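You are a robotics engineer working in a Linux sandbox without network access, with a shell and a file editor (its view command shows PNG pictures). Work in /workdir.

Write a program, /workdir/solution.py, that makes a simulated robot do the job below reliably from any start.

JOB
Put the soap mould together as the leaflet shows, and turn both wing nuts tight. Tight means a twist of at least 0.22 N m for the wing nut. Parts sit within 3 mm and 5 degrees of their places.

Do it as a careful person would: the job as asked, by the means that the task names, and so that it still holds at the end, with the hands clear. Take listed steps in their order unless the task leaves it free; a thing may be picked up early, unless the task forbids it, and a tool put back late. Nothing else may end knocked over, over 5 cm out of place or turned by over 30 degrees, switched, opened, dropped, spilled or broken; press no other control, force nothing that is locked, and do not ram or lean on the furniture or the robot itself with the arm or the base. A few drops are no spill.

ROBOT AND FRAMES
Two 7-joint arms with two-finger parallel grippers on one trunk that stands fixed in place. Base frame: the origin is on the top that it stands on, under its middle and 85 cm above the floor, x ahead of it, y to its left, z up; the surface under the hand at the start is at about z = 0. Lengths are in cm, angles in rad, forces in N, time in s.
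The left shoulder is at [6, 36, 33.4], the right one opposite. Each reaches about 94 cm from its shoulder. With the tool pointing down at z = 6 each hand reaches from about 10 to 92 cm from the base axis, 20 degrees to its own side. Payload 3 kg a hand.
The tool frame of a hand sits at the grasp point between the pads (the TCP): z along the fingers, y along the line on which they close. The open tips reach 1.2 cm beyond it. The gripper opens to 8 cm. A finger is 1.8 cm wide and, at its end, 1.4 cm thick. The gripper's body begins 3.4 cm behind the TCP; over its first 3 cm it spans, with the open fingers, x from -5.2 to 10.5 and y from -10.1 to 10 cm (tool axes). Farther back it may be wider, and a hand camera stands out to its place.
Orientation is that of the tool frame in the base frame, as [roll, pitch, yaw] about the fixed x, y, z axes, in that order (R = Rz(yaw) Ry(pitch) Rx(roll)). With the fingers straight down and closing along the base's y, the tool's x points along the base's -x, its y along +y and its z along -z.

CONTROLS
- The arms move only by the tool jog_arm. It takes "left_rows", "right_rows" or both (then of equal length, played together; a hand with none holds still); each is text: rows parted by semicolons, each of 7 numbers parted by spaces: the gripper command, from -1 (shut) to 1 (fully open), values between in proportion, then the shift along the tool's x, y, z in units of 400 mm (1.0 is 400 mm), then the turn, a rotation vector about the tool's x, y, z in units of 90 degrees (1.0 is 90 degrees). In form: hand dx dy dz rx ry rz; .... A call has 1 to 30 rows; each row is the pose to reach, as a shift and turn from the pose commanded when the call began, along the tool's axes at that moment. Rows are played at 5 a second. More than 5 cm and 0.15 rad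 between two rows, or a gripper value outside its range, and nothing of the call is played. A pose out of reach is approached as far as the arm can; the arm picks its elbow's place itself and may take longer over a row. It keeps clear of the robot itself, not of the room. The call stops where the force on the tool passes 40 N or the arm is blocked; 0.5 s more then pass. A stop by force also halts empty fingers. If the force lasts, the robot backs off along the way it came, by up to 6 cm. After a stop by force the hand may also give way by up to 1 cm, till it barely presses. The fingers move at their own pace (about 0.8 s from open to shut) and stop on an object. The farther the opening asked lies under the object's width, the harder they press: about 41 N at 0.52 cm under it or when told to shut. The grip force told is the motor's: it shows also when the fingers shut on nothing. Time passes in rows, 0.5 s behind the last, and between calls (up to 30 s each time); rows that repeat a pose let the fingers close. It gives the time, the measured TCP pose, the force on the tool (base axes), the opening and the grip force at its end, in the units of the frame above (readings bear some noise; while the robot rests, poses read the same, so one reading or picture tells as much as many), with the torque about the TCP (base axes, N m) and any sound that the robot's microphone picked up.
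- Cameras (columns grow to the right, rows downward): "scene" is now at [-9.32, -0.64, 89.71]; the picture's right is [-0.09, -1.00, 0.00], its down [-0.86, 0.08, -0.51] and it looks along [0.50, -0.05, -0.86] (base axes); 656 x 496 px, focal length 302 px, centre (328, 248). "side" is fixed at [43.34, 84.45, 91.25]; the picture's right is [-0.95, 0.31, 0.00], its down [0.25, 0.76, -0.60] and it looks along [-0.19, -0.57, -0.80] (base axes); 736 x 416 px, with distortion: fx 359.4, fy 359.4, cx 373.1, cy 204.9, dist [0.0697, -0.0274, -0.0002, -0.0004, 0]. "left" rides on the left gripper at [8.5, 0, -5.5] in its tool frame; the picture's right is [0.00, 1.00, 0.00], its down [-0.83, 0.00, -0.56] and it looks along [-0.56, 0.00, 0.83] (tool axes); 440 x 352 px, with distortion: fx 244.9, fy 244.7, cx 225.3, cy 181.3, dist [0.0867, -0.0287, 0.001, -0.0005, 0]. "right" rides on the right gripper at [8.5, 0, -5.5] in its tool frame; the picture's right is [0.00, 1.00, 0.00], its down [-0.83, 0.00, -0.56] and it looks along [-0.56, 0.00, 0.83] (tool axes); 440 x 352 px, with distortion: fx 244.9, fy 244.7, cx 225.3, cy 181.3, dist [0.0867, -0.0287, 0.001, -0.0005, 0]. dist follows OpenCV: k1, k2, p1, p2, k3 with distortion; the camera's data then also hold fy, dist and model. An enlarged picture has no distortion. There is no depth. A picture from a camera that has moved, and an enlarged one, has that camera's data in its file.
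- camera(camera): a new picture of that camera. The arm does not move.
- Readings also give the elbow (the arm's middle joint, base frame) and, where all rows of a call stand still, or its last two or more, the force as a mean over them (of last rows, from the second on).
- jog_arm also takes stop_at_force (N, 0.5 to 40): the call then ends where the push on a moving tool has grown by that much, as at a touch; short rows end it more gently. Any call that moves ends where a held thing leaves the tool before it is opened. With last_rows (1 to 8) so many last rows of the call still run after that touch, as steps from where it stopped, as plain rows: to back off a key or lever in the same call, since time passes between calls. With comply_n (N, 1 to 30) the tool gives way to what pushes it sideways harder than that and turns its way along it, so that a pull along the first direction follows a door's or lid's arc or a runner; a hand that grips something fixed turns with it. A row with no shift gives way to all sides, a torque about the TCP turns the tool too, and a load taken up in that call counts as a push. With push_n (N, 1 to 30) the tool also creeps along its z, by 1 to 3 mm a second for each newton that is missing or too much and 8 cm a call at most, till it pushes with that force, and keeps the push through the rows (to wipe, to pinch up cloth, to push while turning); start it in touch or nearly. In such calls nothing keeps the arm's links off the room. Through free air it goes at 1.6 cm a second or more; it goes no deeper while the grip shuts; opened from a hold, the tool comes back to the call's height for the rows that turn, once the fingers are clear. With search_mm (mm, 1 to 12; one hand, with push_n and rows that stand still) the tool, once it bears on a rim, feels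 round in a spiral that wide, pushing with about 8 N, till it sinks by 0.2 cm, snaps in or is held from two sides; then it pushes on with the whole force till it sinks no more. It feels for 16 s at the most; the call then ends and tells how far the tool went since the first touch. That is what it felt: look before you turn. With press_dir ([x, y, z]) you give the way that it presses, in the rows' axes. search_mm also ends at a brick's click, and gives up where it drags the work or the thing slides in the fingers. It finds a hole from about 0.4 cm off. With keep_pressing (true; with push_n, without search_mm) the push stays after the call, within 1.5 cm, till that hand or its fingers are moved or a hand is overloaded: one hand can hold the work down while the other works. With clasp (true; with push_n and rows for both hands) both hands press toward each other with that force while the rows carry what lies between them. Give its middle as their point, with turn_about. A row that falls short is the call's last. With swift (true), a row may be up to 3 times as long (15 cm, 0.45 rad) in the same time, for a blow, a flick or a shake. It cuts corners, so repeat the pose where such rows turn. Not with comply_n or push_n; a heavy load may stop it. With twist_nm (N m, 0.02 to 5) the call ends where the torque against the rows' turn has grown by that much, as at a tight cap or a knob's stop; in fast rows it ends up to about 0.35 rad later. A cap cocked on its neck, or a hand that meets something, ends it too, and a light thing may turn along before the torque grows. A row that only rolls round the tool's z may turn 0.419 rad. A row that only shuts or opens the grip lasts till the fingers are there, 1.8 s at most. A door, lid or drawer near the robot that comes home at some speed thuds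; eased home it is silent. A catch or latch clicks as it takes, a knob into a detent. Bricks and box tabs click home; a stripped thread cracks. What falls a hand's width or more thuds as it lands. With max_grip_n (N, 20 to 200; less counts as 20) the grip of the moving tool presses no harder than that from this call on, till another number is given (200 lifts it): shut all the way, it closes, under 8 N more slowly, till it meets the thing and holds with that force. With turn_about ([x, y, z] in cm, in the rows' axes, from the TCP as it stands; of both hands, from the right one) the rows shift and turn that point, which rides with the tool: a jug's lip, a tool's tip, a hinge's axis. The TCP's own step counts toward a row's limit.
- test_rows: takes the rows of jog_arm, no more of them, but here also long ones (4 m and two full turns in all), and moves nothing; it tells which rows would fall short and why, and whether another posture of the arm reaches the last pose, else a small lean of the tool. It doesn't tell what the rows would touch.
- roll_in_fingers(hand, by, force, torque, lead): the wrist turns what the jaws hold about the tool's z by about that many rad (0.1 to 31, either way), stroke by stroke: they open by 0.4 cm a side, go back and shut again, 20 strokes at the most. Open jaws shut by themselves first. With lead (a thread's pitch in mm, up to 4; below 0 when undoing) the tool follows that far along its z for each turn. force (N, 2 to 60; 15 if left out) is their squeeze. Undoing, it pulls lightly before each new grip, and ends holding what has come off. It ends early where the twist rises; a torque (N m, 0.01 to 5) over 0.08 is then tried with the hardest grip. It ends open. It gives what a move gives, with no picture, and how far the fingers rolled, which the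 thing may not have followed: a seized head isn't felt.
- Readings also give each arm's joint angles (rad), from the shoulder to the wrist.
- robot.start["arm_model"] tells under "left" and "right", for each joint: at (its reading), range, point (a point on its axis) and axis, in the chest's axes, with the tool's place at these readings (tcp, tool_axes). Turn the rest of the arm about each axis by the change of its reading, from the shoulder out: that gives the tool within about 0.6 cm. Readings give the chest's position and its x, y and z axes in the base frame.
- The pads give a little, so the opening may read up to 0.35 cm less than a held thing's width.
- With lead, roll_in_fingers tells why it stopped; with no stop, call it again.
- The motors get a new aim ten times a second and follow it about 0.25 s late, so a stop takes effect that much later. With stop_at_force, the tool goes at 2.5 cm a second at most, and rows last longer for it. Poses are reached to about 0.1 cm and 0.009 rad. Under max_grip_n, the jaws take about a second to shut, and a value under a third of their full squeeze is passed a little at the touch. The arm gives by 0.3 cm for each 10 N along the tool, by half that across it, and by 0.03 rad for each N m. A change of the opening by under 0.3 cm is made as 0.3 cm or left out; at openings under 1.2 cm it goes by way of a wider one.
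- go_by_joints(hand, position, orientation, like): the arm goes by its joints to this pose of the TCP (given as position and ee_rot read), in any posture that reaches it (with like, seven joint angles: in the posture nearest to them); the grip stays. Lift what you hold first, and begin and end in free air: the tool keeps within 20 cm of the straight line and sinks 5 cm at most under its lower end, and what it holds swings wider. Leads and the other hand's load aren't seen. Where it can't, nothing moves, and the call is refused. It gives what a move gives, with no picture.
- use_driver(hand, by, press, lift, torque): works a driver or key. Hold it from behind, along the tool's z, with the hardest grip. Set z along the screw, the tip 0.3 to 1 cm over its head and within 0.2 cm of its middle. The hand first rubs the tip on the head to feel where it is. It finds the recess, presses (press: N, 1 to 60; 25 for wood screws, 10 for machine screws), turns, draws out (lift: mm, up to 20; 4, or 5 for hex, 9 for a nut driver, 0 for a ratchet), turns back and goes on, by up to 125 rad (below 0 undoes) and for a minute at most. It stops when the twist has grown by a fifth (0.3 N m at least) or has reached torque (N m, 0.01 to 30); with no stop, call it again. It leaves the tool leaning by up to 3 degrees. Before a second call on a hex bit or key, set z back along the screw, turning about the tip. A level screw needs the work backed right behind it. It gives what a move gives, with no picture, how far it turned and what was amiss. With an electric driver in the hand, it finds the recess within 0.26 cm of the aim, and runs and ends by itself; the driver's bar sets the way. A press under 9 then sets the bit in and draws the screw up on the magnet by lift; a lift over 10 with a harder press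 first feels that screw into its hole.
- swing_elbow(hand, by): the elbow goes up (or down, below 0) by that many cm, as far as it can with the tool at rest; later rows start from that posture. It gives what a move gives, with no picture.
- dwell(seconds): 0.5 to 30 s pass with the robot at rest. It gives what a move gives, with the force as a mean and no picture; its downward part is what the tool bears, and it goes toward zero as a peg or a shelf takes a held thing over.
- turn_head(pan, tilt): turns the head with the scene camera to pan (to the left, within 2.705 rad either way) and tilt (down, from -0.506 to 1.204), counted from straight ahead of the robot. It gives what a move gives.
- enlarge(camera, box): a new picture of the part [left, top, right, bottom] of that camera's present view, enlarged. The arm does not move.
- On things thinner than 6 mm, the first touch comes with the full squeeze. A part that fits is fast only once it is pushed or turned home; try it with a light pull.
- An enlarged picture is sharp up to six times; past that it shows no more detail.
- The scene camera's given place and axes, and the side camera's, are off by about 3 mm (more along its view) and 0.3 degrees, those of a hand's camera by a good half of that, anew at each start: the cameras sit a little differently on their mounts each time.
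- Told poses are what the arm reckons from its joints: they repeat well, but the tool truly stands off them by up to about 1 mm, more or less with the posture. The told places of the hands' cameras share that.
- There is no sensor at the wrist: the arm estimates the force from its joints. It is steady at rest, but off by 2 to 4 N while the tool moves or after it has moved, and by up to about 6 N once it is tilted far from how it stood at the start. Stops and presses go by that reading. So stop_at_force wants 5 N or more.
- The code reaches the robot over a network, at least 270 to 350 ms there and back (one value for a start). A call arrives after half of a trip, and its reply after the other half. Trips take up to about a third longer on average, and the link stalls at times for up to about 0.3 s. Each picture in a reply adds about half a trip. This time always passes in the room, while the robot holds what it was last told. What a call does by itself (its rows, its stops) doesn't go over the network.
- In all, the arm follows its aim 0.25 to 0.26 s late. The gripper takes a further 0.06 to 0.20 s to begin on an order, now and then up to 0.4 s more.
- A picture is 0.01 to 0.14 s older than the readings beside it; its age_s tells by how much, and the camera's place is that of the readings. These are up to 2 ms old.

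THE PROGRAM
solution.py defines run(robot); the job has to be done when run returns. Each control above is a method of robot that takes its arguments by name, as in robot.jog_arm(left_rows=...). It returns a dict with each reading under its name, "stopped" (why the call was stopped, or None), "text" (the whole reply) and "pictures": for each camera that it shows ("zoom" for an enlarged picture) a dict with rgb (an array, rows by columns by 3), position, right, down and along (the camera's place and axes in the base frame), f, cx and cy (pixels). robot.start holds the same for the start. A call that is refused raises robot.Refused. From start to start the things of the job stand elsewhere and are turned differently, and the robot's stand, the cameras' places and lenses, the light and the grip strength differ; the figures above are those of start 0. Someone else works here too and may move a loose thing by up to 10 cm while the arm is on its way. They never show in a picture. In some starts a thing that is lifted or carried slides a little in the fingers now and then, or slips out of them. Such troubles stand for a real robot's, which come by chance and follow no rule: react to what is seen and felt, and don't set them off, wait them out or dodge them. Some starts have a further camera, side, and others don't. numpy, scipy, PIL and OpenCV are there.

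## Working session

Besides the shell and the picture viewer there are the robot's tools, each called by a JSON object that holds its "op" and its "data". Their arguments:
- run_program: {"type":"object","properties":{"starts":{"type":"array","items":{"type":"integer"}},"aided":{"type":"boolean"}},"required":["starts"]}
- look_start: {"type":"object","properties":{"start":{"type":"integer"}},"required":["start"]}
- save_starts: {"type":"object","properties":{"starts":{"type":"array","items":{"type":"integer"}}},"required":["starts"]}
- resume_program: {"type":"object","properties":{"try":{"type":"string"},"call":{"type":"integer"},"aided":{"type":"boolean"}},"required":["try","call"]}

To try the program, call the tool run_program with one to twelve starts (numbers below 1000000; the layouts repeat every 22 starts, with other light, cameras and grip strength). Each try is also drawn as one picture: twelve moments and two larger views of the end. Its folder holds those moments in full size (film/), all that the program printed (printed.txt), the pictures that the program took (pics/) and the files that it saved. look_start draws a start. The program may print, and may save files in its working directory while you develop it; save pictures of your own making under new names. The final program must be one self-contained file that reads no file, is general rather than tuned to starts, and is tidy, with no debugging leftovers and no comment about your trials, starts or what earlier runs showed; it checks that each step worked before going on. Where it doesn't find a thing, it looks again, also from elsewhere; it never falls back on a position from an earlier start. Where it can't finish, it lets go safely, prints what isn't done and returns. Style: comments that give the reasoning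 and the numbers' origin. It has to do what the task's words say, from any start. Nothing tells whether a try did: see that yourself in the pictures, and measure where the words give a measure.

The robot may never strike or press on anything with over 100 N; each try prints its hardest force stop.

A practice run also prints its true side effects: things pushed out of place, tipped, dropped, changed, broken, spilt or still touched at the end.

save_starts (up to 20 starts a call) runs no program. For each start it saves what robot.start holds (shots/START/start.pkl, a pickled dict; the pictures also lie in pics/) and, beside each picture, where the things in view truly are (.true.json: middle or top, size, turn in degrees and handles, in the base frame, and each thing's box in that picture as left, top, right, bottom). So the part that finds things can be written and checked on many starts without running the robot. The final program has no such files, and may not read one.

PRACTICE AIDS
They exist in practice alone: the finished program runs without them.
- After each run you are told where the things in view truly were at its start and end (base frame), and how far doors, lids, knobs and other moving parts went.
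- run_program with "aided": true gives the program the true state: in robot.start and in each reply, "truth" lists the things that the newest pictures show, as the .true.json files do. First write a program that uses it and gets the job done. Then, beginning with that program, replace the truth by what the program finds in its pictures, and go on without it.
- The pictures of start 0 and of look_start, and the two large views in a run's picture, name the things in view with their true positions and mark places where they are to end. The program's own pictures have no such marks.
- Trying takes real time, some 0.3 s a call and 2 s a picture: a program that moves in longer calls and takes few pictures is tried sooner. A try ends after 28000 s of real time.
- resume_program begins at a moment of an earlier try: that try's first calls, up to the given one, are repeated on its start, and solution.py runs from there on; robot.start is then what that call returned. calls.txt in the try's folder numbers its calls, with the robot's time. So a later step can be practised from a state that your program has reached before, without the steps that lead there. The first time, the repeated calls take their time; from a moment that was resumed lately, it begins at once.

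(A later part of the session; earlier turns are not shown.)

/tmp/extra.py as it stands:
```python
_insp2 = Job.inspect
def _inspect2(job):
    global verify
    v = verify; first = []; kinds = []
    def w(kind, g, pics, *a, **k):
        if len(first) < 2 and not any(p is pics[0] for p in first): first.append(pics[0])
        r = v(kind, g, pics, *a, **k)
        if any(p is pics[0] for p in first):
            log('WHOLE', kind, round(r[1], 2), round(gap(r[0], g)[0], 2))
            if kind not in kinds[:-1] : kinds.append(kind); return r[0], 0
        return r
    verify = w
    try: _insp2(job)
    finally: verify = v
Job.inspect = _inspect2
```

```bash
cd /workdir && cat dev/src/70_hands.py; cat dev/mk.py
```

```text
# ----------------------------------------------------------------------------
# Taking and placing
# ----------------------------------------------------------------------------

class Lost(Setback):
    """A part is not where it was thought to be."""

    def __init__(self, part, how):
        super().__init__(f"the {part.kind} {how}")
        self.part = part


def steer(arm, goal, **options):
    """Straight to a tool pose. Going on from the commanded pose takes out what the arm lags by."""
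    return arm.line(goal @ inv(arm.pose) @ arm.aim, **options)


def lower(arm, goal, force):
    """Down to a tool pose and 3 mm on, as the arm gives that much. Returns how far over it the tool stops."""
    steer(arm, lifted(goal, -0.3), stride=0.4, stop_at_force=force)
    return arm.pose[2, 3] - goal[2, 3]


def work_in(arm, goal):
    """The same for a fit, which has only 0.6 mm of play: where the part bears on a rim, it feels round for its way."""
    short, before = lower(arm, goal, 8), np.inf
    while 0.25 < short < before - 0.15:
        arm.play([arm.aim] * 2, push_n=10, search_mm=3, press_dir=(-arm.aim[2, :3]).tolist())
        short, before = arm.pose[2, 3] - goal[2, 3], short
    return short


def check_grip(arm):
    """The jaws stay apart by the part's width, less the give of the pads, while they hold it."""
    part = arm.held
    part.pose = arm.pose @ arm.hold
    if not max(arm.grasp.sure * arm.grasp.width - 0.45, 0.15) < arm.width < arm.grasp.width + 0.3:
        arm.held = None
        # The first place to look for it is on whatever lies under the hand.
        falls = np.array([lifted(part.pose, -depth) for depth in np.arange(0, 60, 0.5)])
        part.pose = falls[(clearance(falls[:, None] @ part.shape.boxes, arm.bench.boxes((part,))) < 0).argmax()]
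        raise Lost(part, "is not in the fingers")


def close_on(arm, part, grasp):
    """Shuts the fingers on a part. The pads bring it into their plane and leave it as it is otherwise."""
    off = step_of(inv(arm.pose) @ part.pose @ grasp.tool) * (1, 0, 1, 0, 1, 0)
    arm.grip(0)
    arm.held, arm.grasp, arm.hold = part, grasp, from_step(off) @ inv(grasp.tool)
    check_grip(arm)


def look_at_hold(arm, picture):
    """Measures how the part lies in the fingers.

    One view can hardly tell a shift along the part from one toward the camera, so a slide counts
    only where it explains the picture clearly better than a firm hold does.
    """
    part = arm.held
    fits = [fit_pose(part.shape, arm.pose @ arm.hold, [picture], (slide, 0.05, slide, 0.003, swing, 0.01),
                     [], reach, arm.pose[:3, :3])
            for slide, swing, reach in ((0.04, 0.01, 0.15), (0.3, 0.08, 0.3), (0.6, 0.2, 0.8))]
    where, support = fits[np.argmax([support - 0.04 * k for k, (_, support) in enumerate(fits)])]
    if support < 0.35:
        raise Setback(f"the {part.kind} does not lie in the fingers as it should")
    arm.hold, part.pose = inv(arm.pose) @ where, where


def reach_for(plan, opening):
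    """Brings the hand over a part and looks where exactly that is."""
    arm, part = plan.arm, plan.part
    arm.other.park()
    arm.grip(opening)
    arm.hover(part.pose @ plan.grasp.tool, 5)
    picture = snap(arm, np.r_[carry(part.pose, part.shape.corners), around(part.middle, 3.5)])
    where, support = fit_pose(part.shape, part.pose, [picture], (0.2, 0.2, 0.02, 0.01, 0.01, 0.05),
                              arm.bench.hiders((part,)), 0.35)
    if support < 0.4 or gap(where, part.pose)[1] > 10 * DEG:
        raise Lost(part, "is no longer where it was")
    part.pose = where
    part.visited.append(where)


def touch_down(arm, goal, beyond, force):
    """Down to a tool pose and so far beyond it, the last 6 mm slowly; returns whether the fingers met something."""
    if arm.line(lifted(goal, 2.5), stride=0.5, stop_at_force=8):
        raise Setback(f"the {arm.side} hand is held up on its way down")
    return (steer(arm, lifted(goal, 0.6), stride=0.5, stop_at_force=8)
            or steer(arm, lifted(goal, -beyond), stride=0.1, stop_at_force=force))


def take(plan):
    """Takes the part and lifts it clear."""
    arm, part, grasp = plan.arm, plan.part, plan.grasp
    reach_for(plan, opening_for(grasp.width))
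    # A lying nut gets away from fingers that are even 1 mm off the floor, so there they bear on it with some 6 N.
    goal, (beyond, force) = part.pose @ grasp.tool, (0, 8) if grasp.firm else (0.25, 14)
    if touch_down(arm, goal, beyond, force) and gap(goal, arm.pose)[0] > 0.3:
        raise Lost(part, "was not found by the fingers")
    close_on(arm, part, grasp)
    arm.line(arm.above(arm.aim, 2), stride=1.5)
    check_grip(arm)


def drag(plan):
    """Draws a part along the floor under the fingers' tips, which are shut or have a nut's hub wedged between them."""
    arm, part, width = plan.arm, plan.part, plan.grasp.width
    move = (plan.target - part.pose)[:3, 3]
    level, opening = move * (1, 1, 0), opening_for(width) if width else 0
    reach_for(plan, opening)
    touched = touch_down(arm, part.pose @ plan.grasp.tool, 0.4 if width else 1, 8)
    if width:
        arm.grip(1.35)  # shut any further, the pads would ride up over the hub
    elif not touched:
        raise Lost(part, "was not found by the fingers")
    start, count = arm.pose, round(np.linalg.norm(level) / 0.4)
    arm.play([pose(level * k / count) @ arm.aim for k in range(count + 1)],
             push_n=7, press_dir=(-start[2, :3]).tolist())
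    went = (arm.pose - start)[:3, 3]
    arm.grip(opening)
    arm.line(arm.above(arm.aim, 5), stride=2)
    if went[2] < move[2] - 0.7:
        raise Lost(part, "got away from under the fingers")
    part.pose = pose(went * (1, 1, 0) + move - level) @ part.pose


def hand_over(give, receive):
    """One arm takes the part and holds it out; the other takes it from there."""
    giver, taker, part = give.arm, receive.arm, give.part
    take(give)
    giver.travel(give.target @ give.grasp.tool)
    check_grip(giver)
    look_at_hold(giver, snap(giver))
    taker.grip(opening_for(receive.grasp.width) + 1)
    taker.travel(part.pose @ receive.grasp.tool @ shift(z=-6))
    check_grip(giver)
    in_front = [(CUBE, each) for each in giver.pose @ hand_boxes(giver.width)]
    part.pose, support = fit_pose(part.shape, part.pose, [snap(taker)], (0.15,) * 3 + (0.02,) * 3, in_front, 0.4)
    if support < 0.35 or steer(taker, part.pose @ receive.grasp.tool, stride=0.5, stop_at_force=8):
        taker.line(taker.aim @ shift(z=-6))
        raise Setback(f"the {taker.side} hand does not get at the {part.kind}")
    close_on(taker, part, receive.grasp)
    giver.held = None
    giver.grip(opening_for(give.grasp.width) + 1)
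    giver.line(giver.aim @ shift(z=-6))
    giver.park()
    check_grip(taker)


def let_go(arm):
    """Opens the fingers and rises clear of the part."""
    part, arm.held = arm.held, None
    part.pose = arm.pose @ arm.hold
    arm.grip(opening_for(arm.grasp.width))
    arm.line(arm.above(arm.aim, 5), stride=2)


def bring(arm, target, height):
    """Carries the held part to some height over a pose, and measures its hold there."""
    arm.hover(target @ inv(arm.hold), height)
    check_grip(arm)
    if arm.grasp.sure:
        look_at_hold(arm, snap(arm))


def set_down(arm, target):
    """Puts the held part on the table or the board."""
    bring(arm, target, 3)
    goal = target @ inv(arm.hold)
    arm.line(lifted(goal, 1), stride=0.5)
    lower(arm, goal, 5)
    check_grip(arm)
    arm.line(lifted(arm.aim, 0.15))  # pressed on the floor, a leaning part would be flicked away
    let_go(arm)


def put_back(arm):
    """Returns the held part to where it was taken from or, with no way there, lowers it onto what is under it."""
    part = arm.held
    try:
        arm.hover(part.visited[-1] @ inv(arm.hold), 3)
        work_in(arm, part.visited[-1] @ inv(arm.hold))
    except Setback:
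        lower(arm, lifted(arm.pose, -carry(arm.pose @ arm.hold, part.shape.corners)[:, 2].min()), 5)
    let_go(arm)


# How far over its seat each kind first meets the mould.
ENTRY = {"side": BASE_TOP - GROOVE_FLOOR, "long divider": BASE_TOP - GROOVE_FLOOR, "end": MOULD_TOP - BASE_TOP,
         "cross divider": MOULD_TOP - BASE_TOP, "clamp block": STUD_TOP - BASE_TOP, "wing nut": STUD_TOP - THREAD_TOP}


def see_mould(bench, picture):
    """The mould's frame as a picture has it, which takes out the 1 to 3 mm that arm and camera are off by there."""
    boards = [part for part in bench.seated() if part.is_board]
    shape = assembly(tuple((part.kind, *step_of(part.seat).round(6)) for part in boards))
    # The boards' edges lie only 4 mm apart, so a single fit may take one for its neighbour.
    fits = [fit_pose(shape, bench.frame, [picture], reach * np.array([0.4, 0.4, 0.2, 0.008, 0.008, 0.02]),
                     bench.hiders(boards)[1:], reach) for reach in (0.25, 0.4, 0.6)]
    return max(fits, key=lambda fit: fit[1])[0]


def put_in(arm, target):
    """Puts the held part into its seat, steering by pictures that show both it and the base."""
    part, bench = arm.held, arm.bench
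    seat, entry = inv(bench.frame) @ target, ENTRY[part.kind]
    bring(arm, target, entry + 2)
    for _ in range(3):
        arm.line(lifted(target, entry + 1.5) @ inv(arm.hold))
        for height in (0.8, 0.3):
            picture = snap(arm)
            check_grip(arm)
            look_at_hold(arm, picture)
            goal = see_mould(bench, picture) @ seat @ inv(arm.hold)
            steer(arm, lifted(goal, entry + height))
        short = work_in(arm, goal)
        check_grip(arm)
        if short < 0.35:
            let_go(arm)
            return check_seat(arm, part, target)
        arm.line(lifted(arm.aim, entry + 1 - short), stride=1)
    raise Setback(f"the {part.kind} stops {10 * short:.0f} mm over its seat")


def in_place(part, target):
    """Whether a part is within the job's 3 mm and 5 degrees of its place. A nut may have gone on down its thread."""
    off, angle = part.middle - carry(target, part.shape.middle), gap(part.pose, target)[1]
    if part.kind == "wing nut":
        return np.linalg.norm([*off[:2], max(off[2], 0)]) < 0.3 and angle < 20 * DEG
    return np.linalg.norm(off) < 0.3 and angle < 4.5 * DEG


def check_seat(arm, part, target):
    """Looks whether the part, let go, stands in its seat."""
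    bench = arm.bench
    picture = snap(arm, np.r_[carry(target, part.shape.corners), around(part.middle, 6)])
    part.pose = target
    frame = see_mould(bench, picture)
    where, support = fit_pose(part.shape, frame @ inv(bench.frame) @ target, [picture],
                              (0.1, 0.1, 0.1, 0.05, 0.05, 0.05), bench.hiders((part,)), 0.25)
    part.pose = bench.frame @ inv(frame) @ where
    if support < 0.35 or not in_place(part, target):
        raise Lost(part, "does not stand in its seat")
    part.pose, part.seat = target, inv(bench.frame) @ target


# ----------------------------------------------------------------------------
# Tightening
# ----------------------------------------------------------------------------

# The fingers work as a spanner: 2.2 cm apart and across the wings, they meet them after 43 degrees.
# Squeezed between the pads instead, the wings' tips would cam out before the nut is tight.
SPANNER, CLEAR_OF_WINGS, PLAY = 2.2, 5.4, 43 * DEG
TWIST = 0.7  # N m: the 0.22 asked for, the 0.3 by which the arm's reading may be off, and some to spare


def spin(arm, angle, stride=0.4, **options):
    """Turns the hand about its fingers, clockwise from above. Returns why it stopped, if it did."""
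    start, count = arm.aim, int(np.ceil(abs(angle) / stride))
    stopped = arm.play([start @ turn(Z, angle * k / count) for k in (*range(1, count + 1), count)], **options)
    if stopped:
        arm.aim = start @ turn(Z, yaw_of(inv(start) @ arm.pose))
    return stopped


def tighten(arms, nut):
    """Runs a nut down its stud by half turns, and pulls it tight."""
    bench = arms[0].bench

    def across(where):
        """The hand over the stud, its pads level with the wings all the way down."""
        return from_above((*where[:2, 3], bench.frame[2, 3] + BLOCK_TOP + 2.1), yaw_of(where))

    options = [(arm.approach(tool)[1] + 3 * (arm is not arms[0]), arm, tool)
               for arm in arms for tool in (across(nut.pose), across(nut.pose) @ turn(Z, np.pi))]
    _, arm, tool = min(options, key=lambda option: option[0])
    arm.other.park()
    arm.grip(CLEAR_OF_WINGS)
    arm.hover(tool, 3)
    stud = see_stud(arm, nut)
    # Each stroke ends at the same roll of the wrist, so that the strokes lie mid-way between its stops.
    end = (np.pi + PLAY) / 2
    spin(arm, (arm.roll + yaw_of(tool) - yaw_of(across(nut.pose)) + end) % np.pi - end - arm.roll)
    if steer(arm, pose(across(stud)[:3, 3], arm.pose[:3, :3]), stride=0.5, stop_at_force=8):
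        raise Setback("the fingers do not get down beside the wing nut")
    # 6 mm of thread at a pitch of 1 mm are 12 half turns; some strokes are shorter.
    for _ in range(20):
        arm.grip(SPANNER)
        holds = "torque" in str(spin(arm, end - arm.roll, twist_nm=TWIST))
        if holds:
            # Ease off, and feel slowly that it is the nut that holds against the hand.
            spin(arm, -0.5)
            holds = "torque" in str(spin(arm, 1.1, stride=0.05, twist_nm=TWIST))
        wings = arm.aim @ turn(Z, -PLAY)
        nut.pose = pose(nut.pose[:3, 3]) @ turn(Z, yaw_of(wings))
        spin(arm, -0.5)
        arm.grip(CLEAR_OF_WINGS)
        if holds:
            break
        spin(arm, yaw_of(inv(arm.aim) @ wings) - np.pi * (arm.roll > PLAY))
    else:
        raise Setback("the wing nut does not get tight")
    arm.line(lifted(wings, 3))
    see_stud(arm, nut)
    if nut.pose[2, 3] - bench.frame[2, 3] > BLOCK_TOP + 0.3:
        raise Setback("the wing nut is stuck above its block")
    nut.tight = True


def see_stud(arm, nut):
    """Measures how high a nut is on its stud and how its wings stand. Returns the stud's foot, as the arm has it."""
    bench, picture = arm.bench, snap(arm, around(nut.middle, 8))
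    frame = see_mould(bench, picture)
    stud = frame @ shift(*nut.seat[:2, 3])
    fits = [fit_pose(nut.shape, stud @ shift(z=height) @ turn(Z, yaw_of(nut.pose) + off * DEG), [picture],
                     (0.03, 0.03, 0.2, 0.01, 0.01, 0.2), bench.hiders((nut,)), 0.3)
            for height in (BLOCK_TOP, THREAD_TOP) for off in (0, -15, 15)]
    where, support = max(fits, key=lambda fit: fit[1])
    if support < 0.35:
        raise Lost(nut, "is not to be seen on its stud")
    nut.pose = bench.frame @ inv(frame) @ where
    return stud


"""mk.py [run_folder call]... [extra.py]: builds solution.py with the trace (and states to resume from)"""
import sys,glob,pickle,base64
src=''.join(open(f).read() for f in sorted(glob.glob('/workdir/dev/src/*.py')))
open('/workdir/dev/lib.py','w').write(src)
tr=open('/workdir/dev/trace.py').read().replace('#HOOKS',open('/workdir/dev/hooks.py').read())
a=sys.argv[1:]; out=[]
if len(a)%2: tr=tr.replace('_run = run',open(a.pop()).read()+'\n_run = run')
for run,n in zip(a[::2],map(int,a[1::2])):
    d=pickle.load(open(f'/workdir/runs/{run}/tape.pkl','rb')); k=d['resume'][0] if d['resume'] else 0; t=0
    for name,_,r in d['tape'][1:]:
        if k>=n: break
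        if isinstance(r,dict): k+=1; t=r.get('t',t)
    out.append((n,base64.b64encode(d['states'][n]),t))
if out: tr=tr.replace('RESUMES = []',f'RESUMES = {out!r}')
open('/workdir/solution.py','w').write(src+tr)
```

```bash
cd /workdir && for d in runs/*; do n=${d##*start}; if [ $((n % 22)) -eq 5 ]; then echo "$d $(ls $d | tr '\n' ' ')"; tail -3 $d/printed.txt | cut -c1-150; fi; done; cat dev/lg; sed -n 205,250p dev/src/60_plans.py | head -5; sed -n '/^def plan_move/,/^def ways_to_lie/p' dev/src/60_plans.py; cat dev/src/40_chain.py
```

```text
runs/019_start5 calls.txt data.pkl film film.png pics printed.txt solution.py 
12
real 30.17181086540222
runs/031_start5 calls.txt film film.png log.txt pics printed.txt solution.py tape.pkl 
Setback: the wing nut is not in the fingers
The mould is together and both wing nuts are tight.
calls 609 t 1341.9 cpu 287
runs/034_start49 calls.txt film film.png log.txt pics printed.txt solution.py tape.pkl 
Not done: a wing nut does not show in its seat. Steps left: none known.
calls 533 t 1066.4 cpu 93
runs/037_start93 calls.txt film film.png log.txt pics printed.txt solution.py tape.pkl 
Not done: a clamp block does not show in its seat. Steps left: clamp block.
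calls 745 t 1477.0 cpu 178 MB 354
runs/039_start93 calls.txt film film.png log.txt pics printed.txt solution.py tape.pkl 
The mould is together and both wing nuts are tight.
calls 125 t 295.6 cpu 69 MB 300
runs/040_start115 calls.txt film film.png log.txt pics printed.txt solution.py tape.pkl 
The mould is together and both wing nuts are tight.
calls 542 t 1027.2 cpu 102 MB 298
runs/041_start137 calls.txt film film.png pics printed.txt solution.py 
The mould is together and both wing nuts are tight.
runs/042_start137 calls.txt film film.png log.txt pics printed.txt solution.py tape.pkl 
The mould is together and both wing nuts are tight.
calls 555 t 1059.2 cpu 98 MB 299
runs/045_start159 calls.txt film film.png pics printed.txt solution.py 
Setback: the clamp block is not in the fingers
Setback: the left arm was stopped on its way: stopped (left hand): the held thing left the tool; the commanded pose is now the measured one
The mould is together and both wing nuts are tight.
runs/052_start181 calls.txt film film.png pics printed.txt solution.py 
Setback: the left arm has no clear way
Setback: the left arm has no clear way
Not done: the wing nut is not in. Steps left: wing nut.
#!/bin/bash
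# lg RUN [from [to]] : the main events of a run
awk -v a=${2:-0} -v b=${3:-99999} '($1>=a && $1<=b) || $1!~/^[0-9]+$/' /workdir/runs/$1/log.txt | grep -E "${P:-INSPECT|SETBACK|take |drag [lr]|hand_over|set_down|put_back|recognise ->|tighten|torque|Error|REFUSED|File}" | grep -v "^ *[0-9]* *[0-9.]* *\. jog.*twist" | sed 's/wing nut/nut/g; s/  */ /g' | cut -c1-${W:-190}
def bearings(tools):
    """The heading, in twelfths of a turn, and the tilt, in tens of degrees, of tools that close level."""
    return (np.round(np.arctan2(-tools[:, 0, 1], tools[:, 1, 1]) / (30 * DEG)).astype(int) % 12,
            np.round(np.arctan2(tools[:, 2, 0], -tools[:, 2, 2]) / (10 * DEG)).astype(int))

def plan_move(arms, part, targets, steepest, choice=None):
    """The easiest way for one arm to take a part to one of `targets`, pairs of cost and pose; or None."""
    bench, ways = arms[0].bench, ways_to_hold(arms[0].bench, part, part.pose, choice)
    if not ways or not targets:
        return None
    obstacles, reaches = bench.boxes((part,)), {}
    tools, poses = np.array([grasp.tool for _, grasp in ways]), np.array([where for _, where in targets])
    slants = slant(tools[:, None], poses)
    # The loose holds on a nut will do to set it on the floor, but not on its stud.
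    allowed = (slants < steepest) & np.logical_or.outer([grasp.firm for _, grasp in ways], poses[:, 2, 3] < BASE_TOP)
    costs = np.where(allowed, slants, np.inf) + np.add.outer([way[0] for way in ways], [each[0] for each in targets])
    pairs = np.transpose(np.unravel_index(costs.argsort(axis=None)[:np.isfinite(costs).sum()], costs.shape))
    best, tried = Plan(None, part, None, None, np.inf), 0
    for first in range(0, len(pairs), 300):
        way, target = pairs[first:first + 300].T
        if costs[way[0], target[0]] > best.cost or tried > 500:
            break
        batch = costs[way, target] + crowding(obstacles, poses[target] @ tools[way], [ways[k][1].width for k in way])
        for k, arm in itertools.product(batch.argsort()[:40], arms):
            grasp, where = ways[way[k]][1], poses[target[k]]
            cost = batch[k] + 0.5 * (arm is not arms[0])  # changing arms takes two long moves
            if cost + 0.3 < best.cost:
                if (arm, way[k]) not in reaches:
                    reaches[arm, way[k]] = arm.approach(part.pose @ grasp.tool)
                joints, strain = reaches[arm, way[k]]
                if cost + strain < best.cost:
                    tried += 1
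                    cost += strain + arm.approach(where @ grasp.tool, joints)[1]
                    best = cheapest([best, Plan(arm, part, grasp, where, cost)])
    return best if best.arm else None


def seat_poses(bench, kind, seat):
    """The poses of a part that count as being in its seat."""
    count = {"clamp block": 1, "wing nut": 12}.get(kind, 2)
    return [(0, bench.frame @ seat @ turn(Z, 2 * np.pi * k / count)) for k in range(count)]


def free_spots(bench, part):
    """Places where a block or a nut has a level floor to itself: between the robot and the base, and in the racks."""
    spots = carry(bench.frame, list(itertools.product((-23, -20, -13, -10, -3.5), range(-27, 25, 6), [0])))
    spots[:, 2] = bench.floor(spots)
    pad = box(*[(-0.45 * part.shape.size, 0.45 * part.shape.size)] * 2, (0.3, 5))
    return [spot for spot in spots if clearance(pose(spot) @ pad[None], bench.boxes((part,))) > 0.1
            and (bench.floor(carry(pose(spot) @ pad, CUBE.corners)) == spot[2]).all()]


@functools.cache
def ways_to_lie(kind):
# ----------------------------------------------------------------------------
# The arm's joints
# ----------------------------------------------------------------------------

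class Chain:
    """Kinematics of one arm, from the model that the robot gives."""

    def __init__(self, start, side):
        model = start["arm_model"][side]
        chest = pose(start["chest position"], np.array(start["chest axes"]).T)
        self.at = np.array(model["at"])
        self.low, self.high = np.array(model["range"]).T
        self.points = carry(chest, model["point"])
        self.axes = unit(np.array(model["axis"]) @ chest[:3, :3].T)
        self.tool = chest @ pose(model["tcp"], np.array(model["tool_axes"]).T)
        self.shoulder = self.points[0]
        # The turn about each joint's axis, as the matrix for Rodrigues' formula.
        self.twists = np.array([pose(point) @ np.pad(np.cross(np.eye(3), axis), (0, 1)) @ pose(-point)
                                for point, axis in zip(self.points, self.axes)])
        # The joints that roll (1, 3, 5, 7) count the other way round on one arm.
        self.sense = np.sign(self.axes[0, 2])

    def forward(self, joints):
        """Tool poses, joint points and joint axes for rows of joint angles."""
        angles = (np.atleast_2d(joints) - self.at)[..., None, None]
        turns = np.eye(4) + np.sin(angles) * self.twists + (1 - np.cos(angles)) * (self.twists @ self.twists)
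        links = np.stack(list(itertools.accumulate(turns.transpose(1, 0, 2, 3), np.matmul)), 1)
        points, lines = ((links[..., :3, :3] @ each[..., None])[..., 0] for each in (self.points, self.axes))
        return links[:, 6] @ self.tool, points + links[..., :3, 3], lines

    def solve(self, target, joints, rounds=25, hold_third=False):
        """Damped least squares from each row of `joints`; tells which arrived."""
        joints = np.array(np.atleast_2d(joints), float)
        arm = 30.0  # cm that weigh as much as one rad
        for _ in range(rounds):
            tools, points, lines = self.forward(joints)
            twist = Rotation.from_matrix(target[:3, :3] @ tools[:, :3, :3].transpose(0, 2, 1))
            miss = np.c_[(target[:3, 3] - tools[:, :3, 3]) / arm, twist.as_rotvec()]
            arrived = np.abs(miss).max(1) < 2e-3
            if arrived.all():
                break
            slopes = np.concatenate([cross(lines, tools[:, None, :3, 3] - points) / arm, lines], 2)
            if hold_third:
                slopes[:, 2] = 0
            normal = slopes.transpose(0, 2, 1) @ slopes + 1e-3 * np.eye(6)
            change = (slopes @ np.linalg.solve(normal, miss[..., None]))[..., 0]
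            change /= np.maximum(1, np.abs(change).max(1, keepdims=True) / 0.5)
            joints = joints + change
            joints[:, :6] = np.clip(joints[:, :6], self.low[:6], self.high[:6])
        joints[:, 6] = (joints[:, 6] - self.mid[6] + np.pi) % (2 * np.pi) + self.mid[6] - np.pi
        return joints, arrived

    def limbs(self, joints, spare=0.0):
        """Boxes round the shoulder (two), the upper arm, the elbow, the forearm and the bow that holds the wrist."""
        _, points, lines = self.forward(joints)
        shoulder, elbow, wrist = points[:, 1], points[:, 3], points[:, 5]
        bend = shoulder + 19 * self.sense * lines[:, 2]
        along, inward = unit(wrist - elbow), self.sense * lines[:, 5]
        boxes = np.tile(np.eye(4), (len(points), 6, 1, 1))
        # Each runs between two points and has half a width along a joint's axis, and half a thickness.
        for limb, (first, last, hinge, width, thickness) in enumerate([
                (shoulder - 7.5 * Z, shoulder + 7.5 * Z, lines[:, 1], 10, 5.5),
                (shoulder - 6 * Z, shoulder + 6 * Z, lines[:, 1], 13, 3.5),
                (shoulder, bend, lines[:, 1], 6.5, 6),
                (bend, elbow + 7 * unit(elbow - bend), lines[:, 3], 12, 7),
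                (elbow - 7 * along, wrist + 5.5 * along, inward, 6, 6),
                (wrist - 22 * along + 8 * inward, wrist + 4.5 * along + 8 * inward, inward, 4.5, 4.5)]):
            third = unit(cross(last - first, hinge))
            boxes[:, limb, :3] = np.stack([(last - first) / 2, (width + spare) * unit(cross(third, last - first)),
                                           (thickness + spare) * third, (first + last) / 2], 2)
        return boxes

    @property
    def mid(self):
        return (self.low + self.high) / 2

    def room(self, joints):
        """How far the tightest joint is from its stop."""
        return np.minimum(joints - self.low, self.high - joints).min(-1)

    def strain(self, joints):
        """Low for a plain posture: elbow up, no joint near its stop, and neither
        shoulder nor wrist so straight that two of their axes line up."""
        joints = np.atleast_2d(joints)
        near = np.maximum(0, 0.5 - np.minimum(joints - self.low, self.high - joints))
        return (8 * (near ** 2).sum(1) + 0.5 * joints[:, 2] ** 2 + 0.05 * joints[:, 4] ** 2
                + 2 * np.maximum(0, 0.25 - np.abs(joints[:, 1]))
                + 2 * np.maximum(0, 0.35 - np.abs(joints[:, 5])))

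    def postures(self, target):
        """Joint angles that reach a tool pose, the plainest first."""
        wrist = carry(target, (0, 0, -20)) - self.shoulder
        bearing = np.arctan2(wrist[1], wrist[0]) * self.sense
        seeds = [(bearing - 0.7 * third, 0.4, third, 2.1, fifth, 0.9, self.mid[6])
                 for third in (0, -0.4, 0.4, -0.9, 0.9) for fifth in (0, -1.5, 1.5)]
        seeds = np.array(seeds)
        # Spin the last joint first so that the search begins near the right roll.
        tools = self.forward(seeds)[0]
        spin = np.arctan2(tools[:, :3, 1] @ target[:3, 0] - tools[:, :3, 0] @ target[:3, 1],
                          tools[:, :3, 0] @ target[:3, 0] + tools[:, :3, 1] @ target[:3, 1])
        seeds[:, 6] += spin * np.sign(self.axes[6] @ self.tool[:3, 2])
        joints, arrived = self.solve(target, seeds, hold_third=True)
        joints = joints[arrived & (self.room(joints) > 0.12)]
        joints = joints[np.sort(np.unique(joints.round(1), axis=0, return_index=True)[1])]
        return joints[np.argsort(self.strain(joints))]
```

```bash
cd /workdir && grep -h -i "refus" runs/*/log.txt | sed -E 's/[-0-9.]+/N/g' | cut -c1-260 | sort | uniq -c | sort -rn | head -20; cat dev/trace.py | head -120
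```

```text
    105  N  N     REFUSED go_by_joints it found no way there; nothing moved
     10   N  N     REFUSED go_by_joints it found no way there; nothing moved
      6  N N     REFUSED go_by_joints it found no way there; nothing moved


# ---------------- dev only ----------------
import pickle as _pk, time as _tm, traceback as _tb, base64 as _b64
np.set_printoptions(suppress=True, precision=2, linewidth=200)
_LOG = []; _TAPE = []; _STATES = {}; _N = [0]; _D = [0]; _TRUTH = [None]; _T = [0]; _JOB = [None]
RESUMES = []
def log(*a):
    _LOG.append(f"{_N[0]:4d} {_T[0]:6.1f} " + "  " * _D[0] + " ".join(str(x) for x in a))
class _Rec:
    def __init__(s, r): s._r = r; s.start = r.start; s.Refused = r.Refused
    def __getattr__(s, name):
        def call(**k):
            try: rep = getattr(s._r, name)(**k)
            except s.Refused as e:
                log('REFUSED', name, e); _TAPE.append((name, k, str(e))); raise
            _N[0] += 1; _T[0] = rep.get('t', _T[0])
            if rep.get('truth'): _TRUTH[0] = rep['truth']
            c = dict(rep)
            if c.get('pictures'): c['pictures'] = {n: dict(p, rgb=cv2.imencode('.png', np.ascontiguousarray(p['rgb']))[1]) for n, p in c['pictures'].items()}
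            _TAPE.append((name, k, c))
            if name not in ('enlarge', 'camera', 'test_rows'):
                side = k.get('hand') or ('left' if 'left_rows' in k else 'right')
                o = {a: (np.round(b, 2).tolist() if not isinstance(b, str) else b) for a, b in k.items() if a not in ('left_rows', 'right_rows', 'hand', 'position', 'orientation', 'like')}
                extra = [l for l in rep['text'].split('\n') if any(w in l.lower() for w in ('sound', 'microphone', 'felt', 'sank', 'search'))]
                log('.', name[:3], side[0], np.array(rep[side + '_position']), 'F', np.array(rep[side + '_wrist_force']), 'M', np.array(rep[side + '_torque']), 'w', rep[side + '_gripper_width'], o or '', (rep['stopped'] or '')[:90].replace('the force on the tool changed by as much as was asked','TOUCH'), extra or '')
            return rep
        return call
def _p(T):
    J = _JOB[0]
    if J is not None and J.bench.frame is not None: T = inv(J.bench.frame) @ T
    return f"{T[:3,3]} r{Rotation.from_matrix(T[:3,:3]).as_euler('xyz',degrees=True).round(1)}"
def _wrap(name, before=None, after=None, owner=None):
    f = getattr(owner, name) if owner else globals()[name]
    def g(*a, **k):
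        if before: log(name, before(*a, **k))
        _D[0] += bool(before); t0 = _tm.process_time()
        try: r = f(*a, **k)
        finally: _D[0] -= bool(before)
        if after: log(name, '->', after(r, *a, **k), f'{_tm.process_time()-t0:.1f}s')
        return r
    setattr(owner, name, g) if owner else globals().__setitem__(name, g)
def _tl(T): return round(np.arctan2(T[2, 0], -T[2, 2]) / DEG)
def _plan(p, *a, **k):
    if p is None: return 'NONE'
    return f"{p.arm.side} {p.part.kind} c{p.cost:.1f} at{p.grasp.tool[:3,3]} w{p.grasp.width:.2f} tilt {_tl(p.part.pose@p.grasp.tool)}->{_tl(p.target@p.grasp.tool)} from {_p(p.part.pose)} to {_p(p.target)}"
def _state(job):
    return _pk.dumps(dict(frame=job.bench.frame, parts=[{k: v for k, v in p.__dict__.items() if k != 'shape'} for p in job.bench.parts],
        arms={a.side: dict(mount=a.mount, wood=a.wood, aim=a.aim, opening=a.opening) for a in job.arms}))
def _restore(job, s):
    s = _pk.loads(s); job.bench.frame = s['frame']; job.bench.parts = []
    for d in s['parts']:
        p = Part(d['kind'], d['pose']); p.__dict__.update(d); job.bench.parts.append(p)
    for a in job.arms: a.__dict__.update(s['arms'][a.side])
def _mark(job, *a):
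    if not any(arm.held for arm in job.arms): _STATES[_N[0]] = _state(job)
    return 'STATE ' + ' '.join(x if isinstance(x, str) else getattr(x, 'kind', None) or str(x[:3, 3]) for x in a)
_FITS = []; _PICS = {}; _KEEP = []; _SEATS = {}
def _conv(x):
    if isinstance(x, Picture):
        if not hasattr(x, 'no'): x.no = len(_PICS); _PICS[x.no] = cv2.imencode('.jpg', x.rgb.round().astype(np.uint8), [cv2.IMWRITE_JPEG_QUALITY, 98, cv2.IMWRITE_JPEG_SAMPLING_FACTOR, cv2.IMWRITE_JPEG_SAMPLING_FACTOR_444])[1]
        return dict(PIC=x.no, v={k: (v if k != 'fingers' else [f for _, f in v]) for k, v in x.__dict__.items() if k != 'rgb'})
    if isinstance(x, Shape):
        return dict(SHAPE=([n for n in SHAPES if SHAPES[n] is x] + [n for n, v in globals().items() if v is x] + [_SEATS.get(id(x))])[0])
    if isinstance(x, Bench): return dict(BENCH=(x.frame, x.stand, [{k: v for k, v in p.__dict__.items() if k != 'shape'} for p in x.parts]))
    if isinstance(x, (list, tuple)): return [_conv(y) for y in x]
    return x
def _record(name):
    f = globals()[name]
    def g(*a, **k):
        c = _conv(a) if not _Q[0] else None
        r = f(*a, **k)
        if c is not None: _FITS.append((_N[0], name, c, {n: _conv(v) for n, v in k.items()}, _conv(r), _TRUTH[0]))
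        return r
    globals()[name] = g
_assembly = assembly
def assembly(seats):
    s = _assembly(seats); _SEATS[id(s)] = seats; return s
#HOOKS
_run = run
def run(robot):
    _TAPE.append(('start', {}, robot.start))
    init = Job.__init__; RESUME = min(RESUMES, key=lambda r: abs(r[2] - robot.start.get('t', 0))) if RESUMES and robot.start.get('t', 1) > 0.5 else None
    if RESUME:
        robot.start['pictures'] = {c: robot.camera(camera=c)['pictures'][c] for c in ('left', 'right')}
        RESUME = (RESUME[0] + 2,) + RESUME[1:]
    def _init(job, r):
        init(job, r); _JOB[0] = job
        if RESUME:
            _N[0] = RESUME[0]; _restore(job, _b64.b64decode(RESUME[1])); job.survey = lambda: None
    Job.__init__ = _init
    try: _run(_Rec(robot))
    except Exception: log(_tb.format_exc()); print(_tb.format_exc()[-600:])
    finally:
        open('log.txt', 'w').write('\n'.join(_LOG) + '\n')
        _pk.dump(dict(tape=_TAPE, states=_STATES, fits=_FITS, pics=_PICS, resume=RESUME), open('tape.pkl', 'wb'))
        print('calls', _N[0], 't', _T[0], 'cpu', round(_tm.process_time()), 'MB', __import__('resource').getrusage(0).ru_maxrss // 1024)
```

```bash
cd /workdir && for r in 040_start115 042_start137 034_start49; do echo == $r; P="plan_fit|plan_detour|take |set_down|REFUSED|SETBACK" W=220 dev/lg $r | grep -E "nut|REFUSED|SETB" | tail -14; done; python dev/mk.py
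```

```text
== 040_start115
 269 449.7 take left nut c15.6 at[-0.36 0.99 0.73] w1.46 tilt 4->4 from [-12.57 -7.22 1.76] r[90. 16. -7.3] to [-13.52 -21.9 1.76] r[ 90. 16. 150.]
 289 510.8 take left nut c11.0 at[-0.21 0.73 1.98] w4.05 tilt 40->-30 from [-14.02 -21.69 1.76] r[ 90. 16. 148.7] to [-12.65 -21. 1.23] r[ 19.3 5.4 -105. ]
 298 540.1 REFUSED go_by_joints it found no way there; nothing moved
 311 563.5 take left nut c1.0 at[0. 0. 1.95] w4.10 tilt 0->0 from [-12.74 -21.01 0.96] r[ 0. 0. -107.4] to [ 0. 11.45 8.7 ] r[ 0. 0. -60.]
 421 788.1 take left nut c11.4 at[-0.2 0.7 1.58] w4.05 tilt -20->40 from [-21.15 -19.79 0.86] r[ 90. 16. 176.9] to [-12.74 -20.55 1.36] r[ 29. 7.9 -43.9]
 443 834.7 take left nut c0.3 at[0. 0. 1.95] w4.10 tilt 0->0 from [-12.94 -20.52 0.96] r[ -0. -0. 132.1] to [ 0. -11.45 8.7 ] r[ 0. 0. 120.]
== 042_start137
 269 451.0 take left nut c15.7 at[-0.36 0.99 0.73] w1.46 tilt 4->4 from [-12.53 -7.05 1.74] r[90. 16. -7.7] to [-13.52 -21.9 1.74] r[ 90. 16. 149.9]
 289 509.6 take left nut c11.2 at[-0.21 0.73 1.98] w4.05 tilt 40->-30 from [-13.89 -21.79 1.74] r[ 90. 16. 151.5] to [-12.65 -21. 1.21] r[ 19.3 5.4 -105.2]
 298 537.5 REFUSED go_by_joints it found no way there; nothing moved
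 298 537.5 REFUSED go_by_joints it found no way there; nothing moved
 311 561.8 take left nut c1.0 at[0. 0. 1.95] w4.10 tilt 0->0 from [-12.59 -20.98 0.94] r[ 0. 0. -106.3] to [ 0. 11.45 8.7 ] r[ 0. 0. -60.]
 429 811.5 recover SETBACK the nut got away from under the fingers
 434 817.6 take left nut c12.2 at[-0.21 0.73 1.78] w4.05 tilt 30->-30 from [-22.92 -20.92 0.84] r[ 90. 16. 143.7] to [-12.48 -21. 1.34] r[ 29. 7.9 -104. ]
 456 863.1 take left nut c0.3 at[0. 0. 1.95] w4.10 tilt 0->0 from [-12.44 -21.01 0.94] r[ 0. 0. -107.3] to [ 0. -11.45 8.7 ] r[ 0. 0. -60.]
== 034_start49
 267 471.9 take left nut c15.7 at[-0.36 0.99 0.73] w1.46 tilt 3->4 from [-12.62 -7.24 1.76] r[90.1 17.1 -8.1] to [-13.52 -21.9 1.75] r[ 90. 16. 150.]
 287 534.5 take left nut c10.9 at[-0.21 0.73 1.98] w4.05 tilt 39->-30 from [-13.67 -21.99 1.75] r[ 89.2 15.4 149.9] to [-12.65 -21. 1.23] r[ 19.3 5.4 -105.1]
 295 562.5 REFUSED go_by_joints it found no way there; nothing moved
 308 587.3 take left nut c1.0 at[0. 0. 1.95] w4.10 tilt 0->0 from [-12.69 -20.95 0.96] r[ 0.4 0.6 -108.2] to [ 0. 11.45 8.7 ] r[ 0. 0. -60.]
 413 813.2 take left nut c13.1 at[-0.18 0.63 1.39] w4.05 tilt -10->50 from [-20.9 -20.13 0.86] r[ 90.2 15.1 171.4] to [-12.74 -26.55 1.35] r[ 29. 7.9 -43.9]
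 433 861.6 take left nut c0.3 at[0. 0. 1.95] w4.10 tilt 1->0 from [-12.76 -26.6 0.97] r[ 1.2 -0.1 -51.2] to [ 0. -11.45 8.7 ] r[0. 0. 0.]
```

{"op": "run_program", "data": {"starts": [181]}}

```text
start 181: the program ran to its end; ended at 1045 s after 545 calls; force stops 0; side effects: none; picture: runs/053_start181/film.png
truly, at the start (base frame, cm): mould side middle [33.3, 23.8, 3.7], turned 0.0 degrees; mould side middle [33.3, 16.0, 3.7], turned 0.0 degrees; long divider middle [33.3, 19.9, 3.7], turned 0.0 degrees; mould end middle [35.3, -18.7, 3.4], turned 0.0 degrees; mould end middle [35.3, -22.0, 3.4], turned 0.0 degrees; cross divider middle [35.3, -24.9, 3.4], turned 0.0 degrees; cross divider middle [35.3, -27.6, 3.4], turned 0.0 degrees; cross divider middle [35.3, -30.3, 3.4], turned 0.0 degrees; clamp block middle [23.1, 8.1, 3.6], turned -90.0 degrees; clamp block middle [23.1, 0.1, 3.6], turned -90.0 degrees; wing nut middle [19.0, -25.4, 0.8], turned 171.0 degrees; wing nut middle [23.9, -10.0, 1.7], turned -8.0 degrees; stain spray trigger middle [50.3, 15.3, 18.3], turned to -0.0 degrees (shut 0.0, open 18.0); sprayer pump handle middle [63.0, 2.0, 24.1], slid to 0.0 (shut 0.0, open 9.0); stain spray middle [53.5, 15.8, 11.8], turned -170.0 degrees; battery charger plug middle [75.7, -24.0, 14.0], turned -90.0 degrees
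truly, at the end (base frame, cm): mould side middle [30.9, -1.8, 4.6], turned 90.0 degrees; mould side middle [42.5, -1.9, 4.6], turned -90.0 degrees; long divider middle [36.7, -1.9, 4.6], turned -90.0 degrees; mould end middle [36.7, 7.0, 4.9], turned 180.0 degrees; mould end middle [36.6, -10.6, 4.9], turned 0.0 degrees; cross divider middle [36.6, -1.8, 4.9], turned 0.0 degrees; cross divider middle [36.6, 2.3, 4.9], turned 0.0 degrees; cross divider middle [36.7, -6.1, 4.9], turned 180.0 degrees; clamp block middle [36.8, 8.9, 5.4], turned 90.0 degrees; clamp block middle [36.7, -12.6, 5.4], turned -90.0 degrees; wing nut middle [36.6, -13.2, 9.1], turned 179.0 degrees; wing nut middle [36.7, 9.6, 9.1], turned -149.0 degrees; water pitcher middle [28.6, 74.0, 8.5], turned -125.0 degrees; hand-crank washer lid middle [52.8, 100.0, 24.0], turned to -0.0 degrees (shut 0.0, open 100.0); detergent pump middle [64.0, 73.0, 22.9], slid to -0.0 (shut 0.0, open 1.3); softener pump middle [64.0, 59.0, 22.9], slid to -0.0 (shut 0.0, open 1.3)
truly, parts that move: stain spray trigger turns from 0 (shut) to 18 (open) degrees: -0 at the start, -0 to -0 on the way, -0 at the end; sprayer pump handle slides from 0 (shut) to 90 (open) mm: 0 at the start, 0 to 0 on the way, 0 at the end; charger lid turns from 0 (shut) to 100 (open) degrees: -0 at the start, -0 to -0 on the way, -0 at the end; grater drum turns from 0 (shut) to 360 (open) degrees: 0 at the start, 0 to 0 on the way, 0 at the end; sprayer vent button slides from 0 (shut) to 4 (open) mm: -0 at the start, -0 to -0 on the way, -0 at the end; sprayer trigger button slides from 0 (shut) to 4 (open) mm: -0 at the start, -0 to -0 on the way, -0 at the end; soap flaker crank turns from 0 (shut) to 360 (open) degrees: 0 at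 the start, 0 to 0 on the way, 0 at the end; softener pump slides from 0 (shut) to 13 (open) mm: -0 at the start, -0 to -0 on the way, -0 at the end
The mould is together and both wing nuts are tight.
calls 544 t 1044.5 cpu 92 MB 297
```

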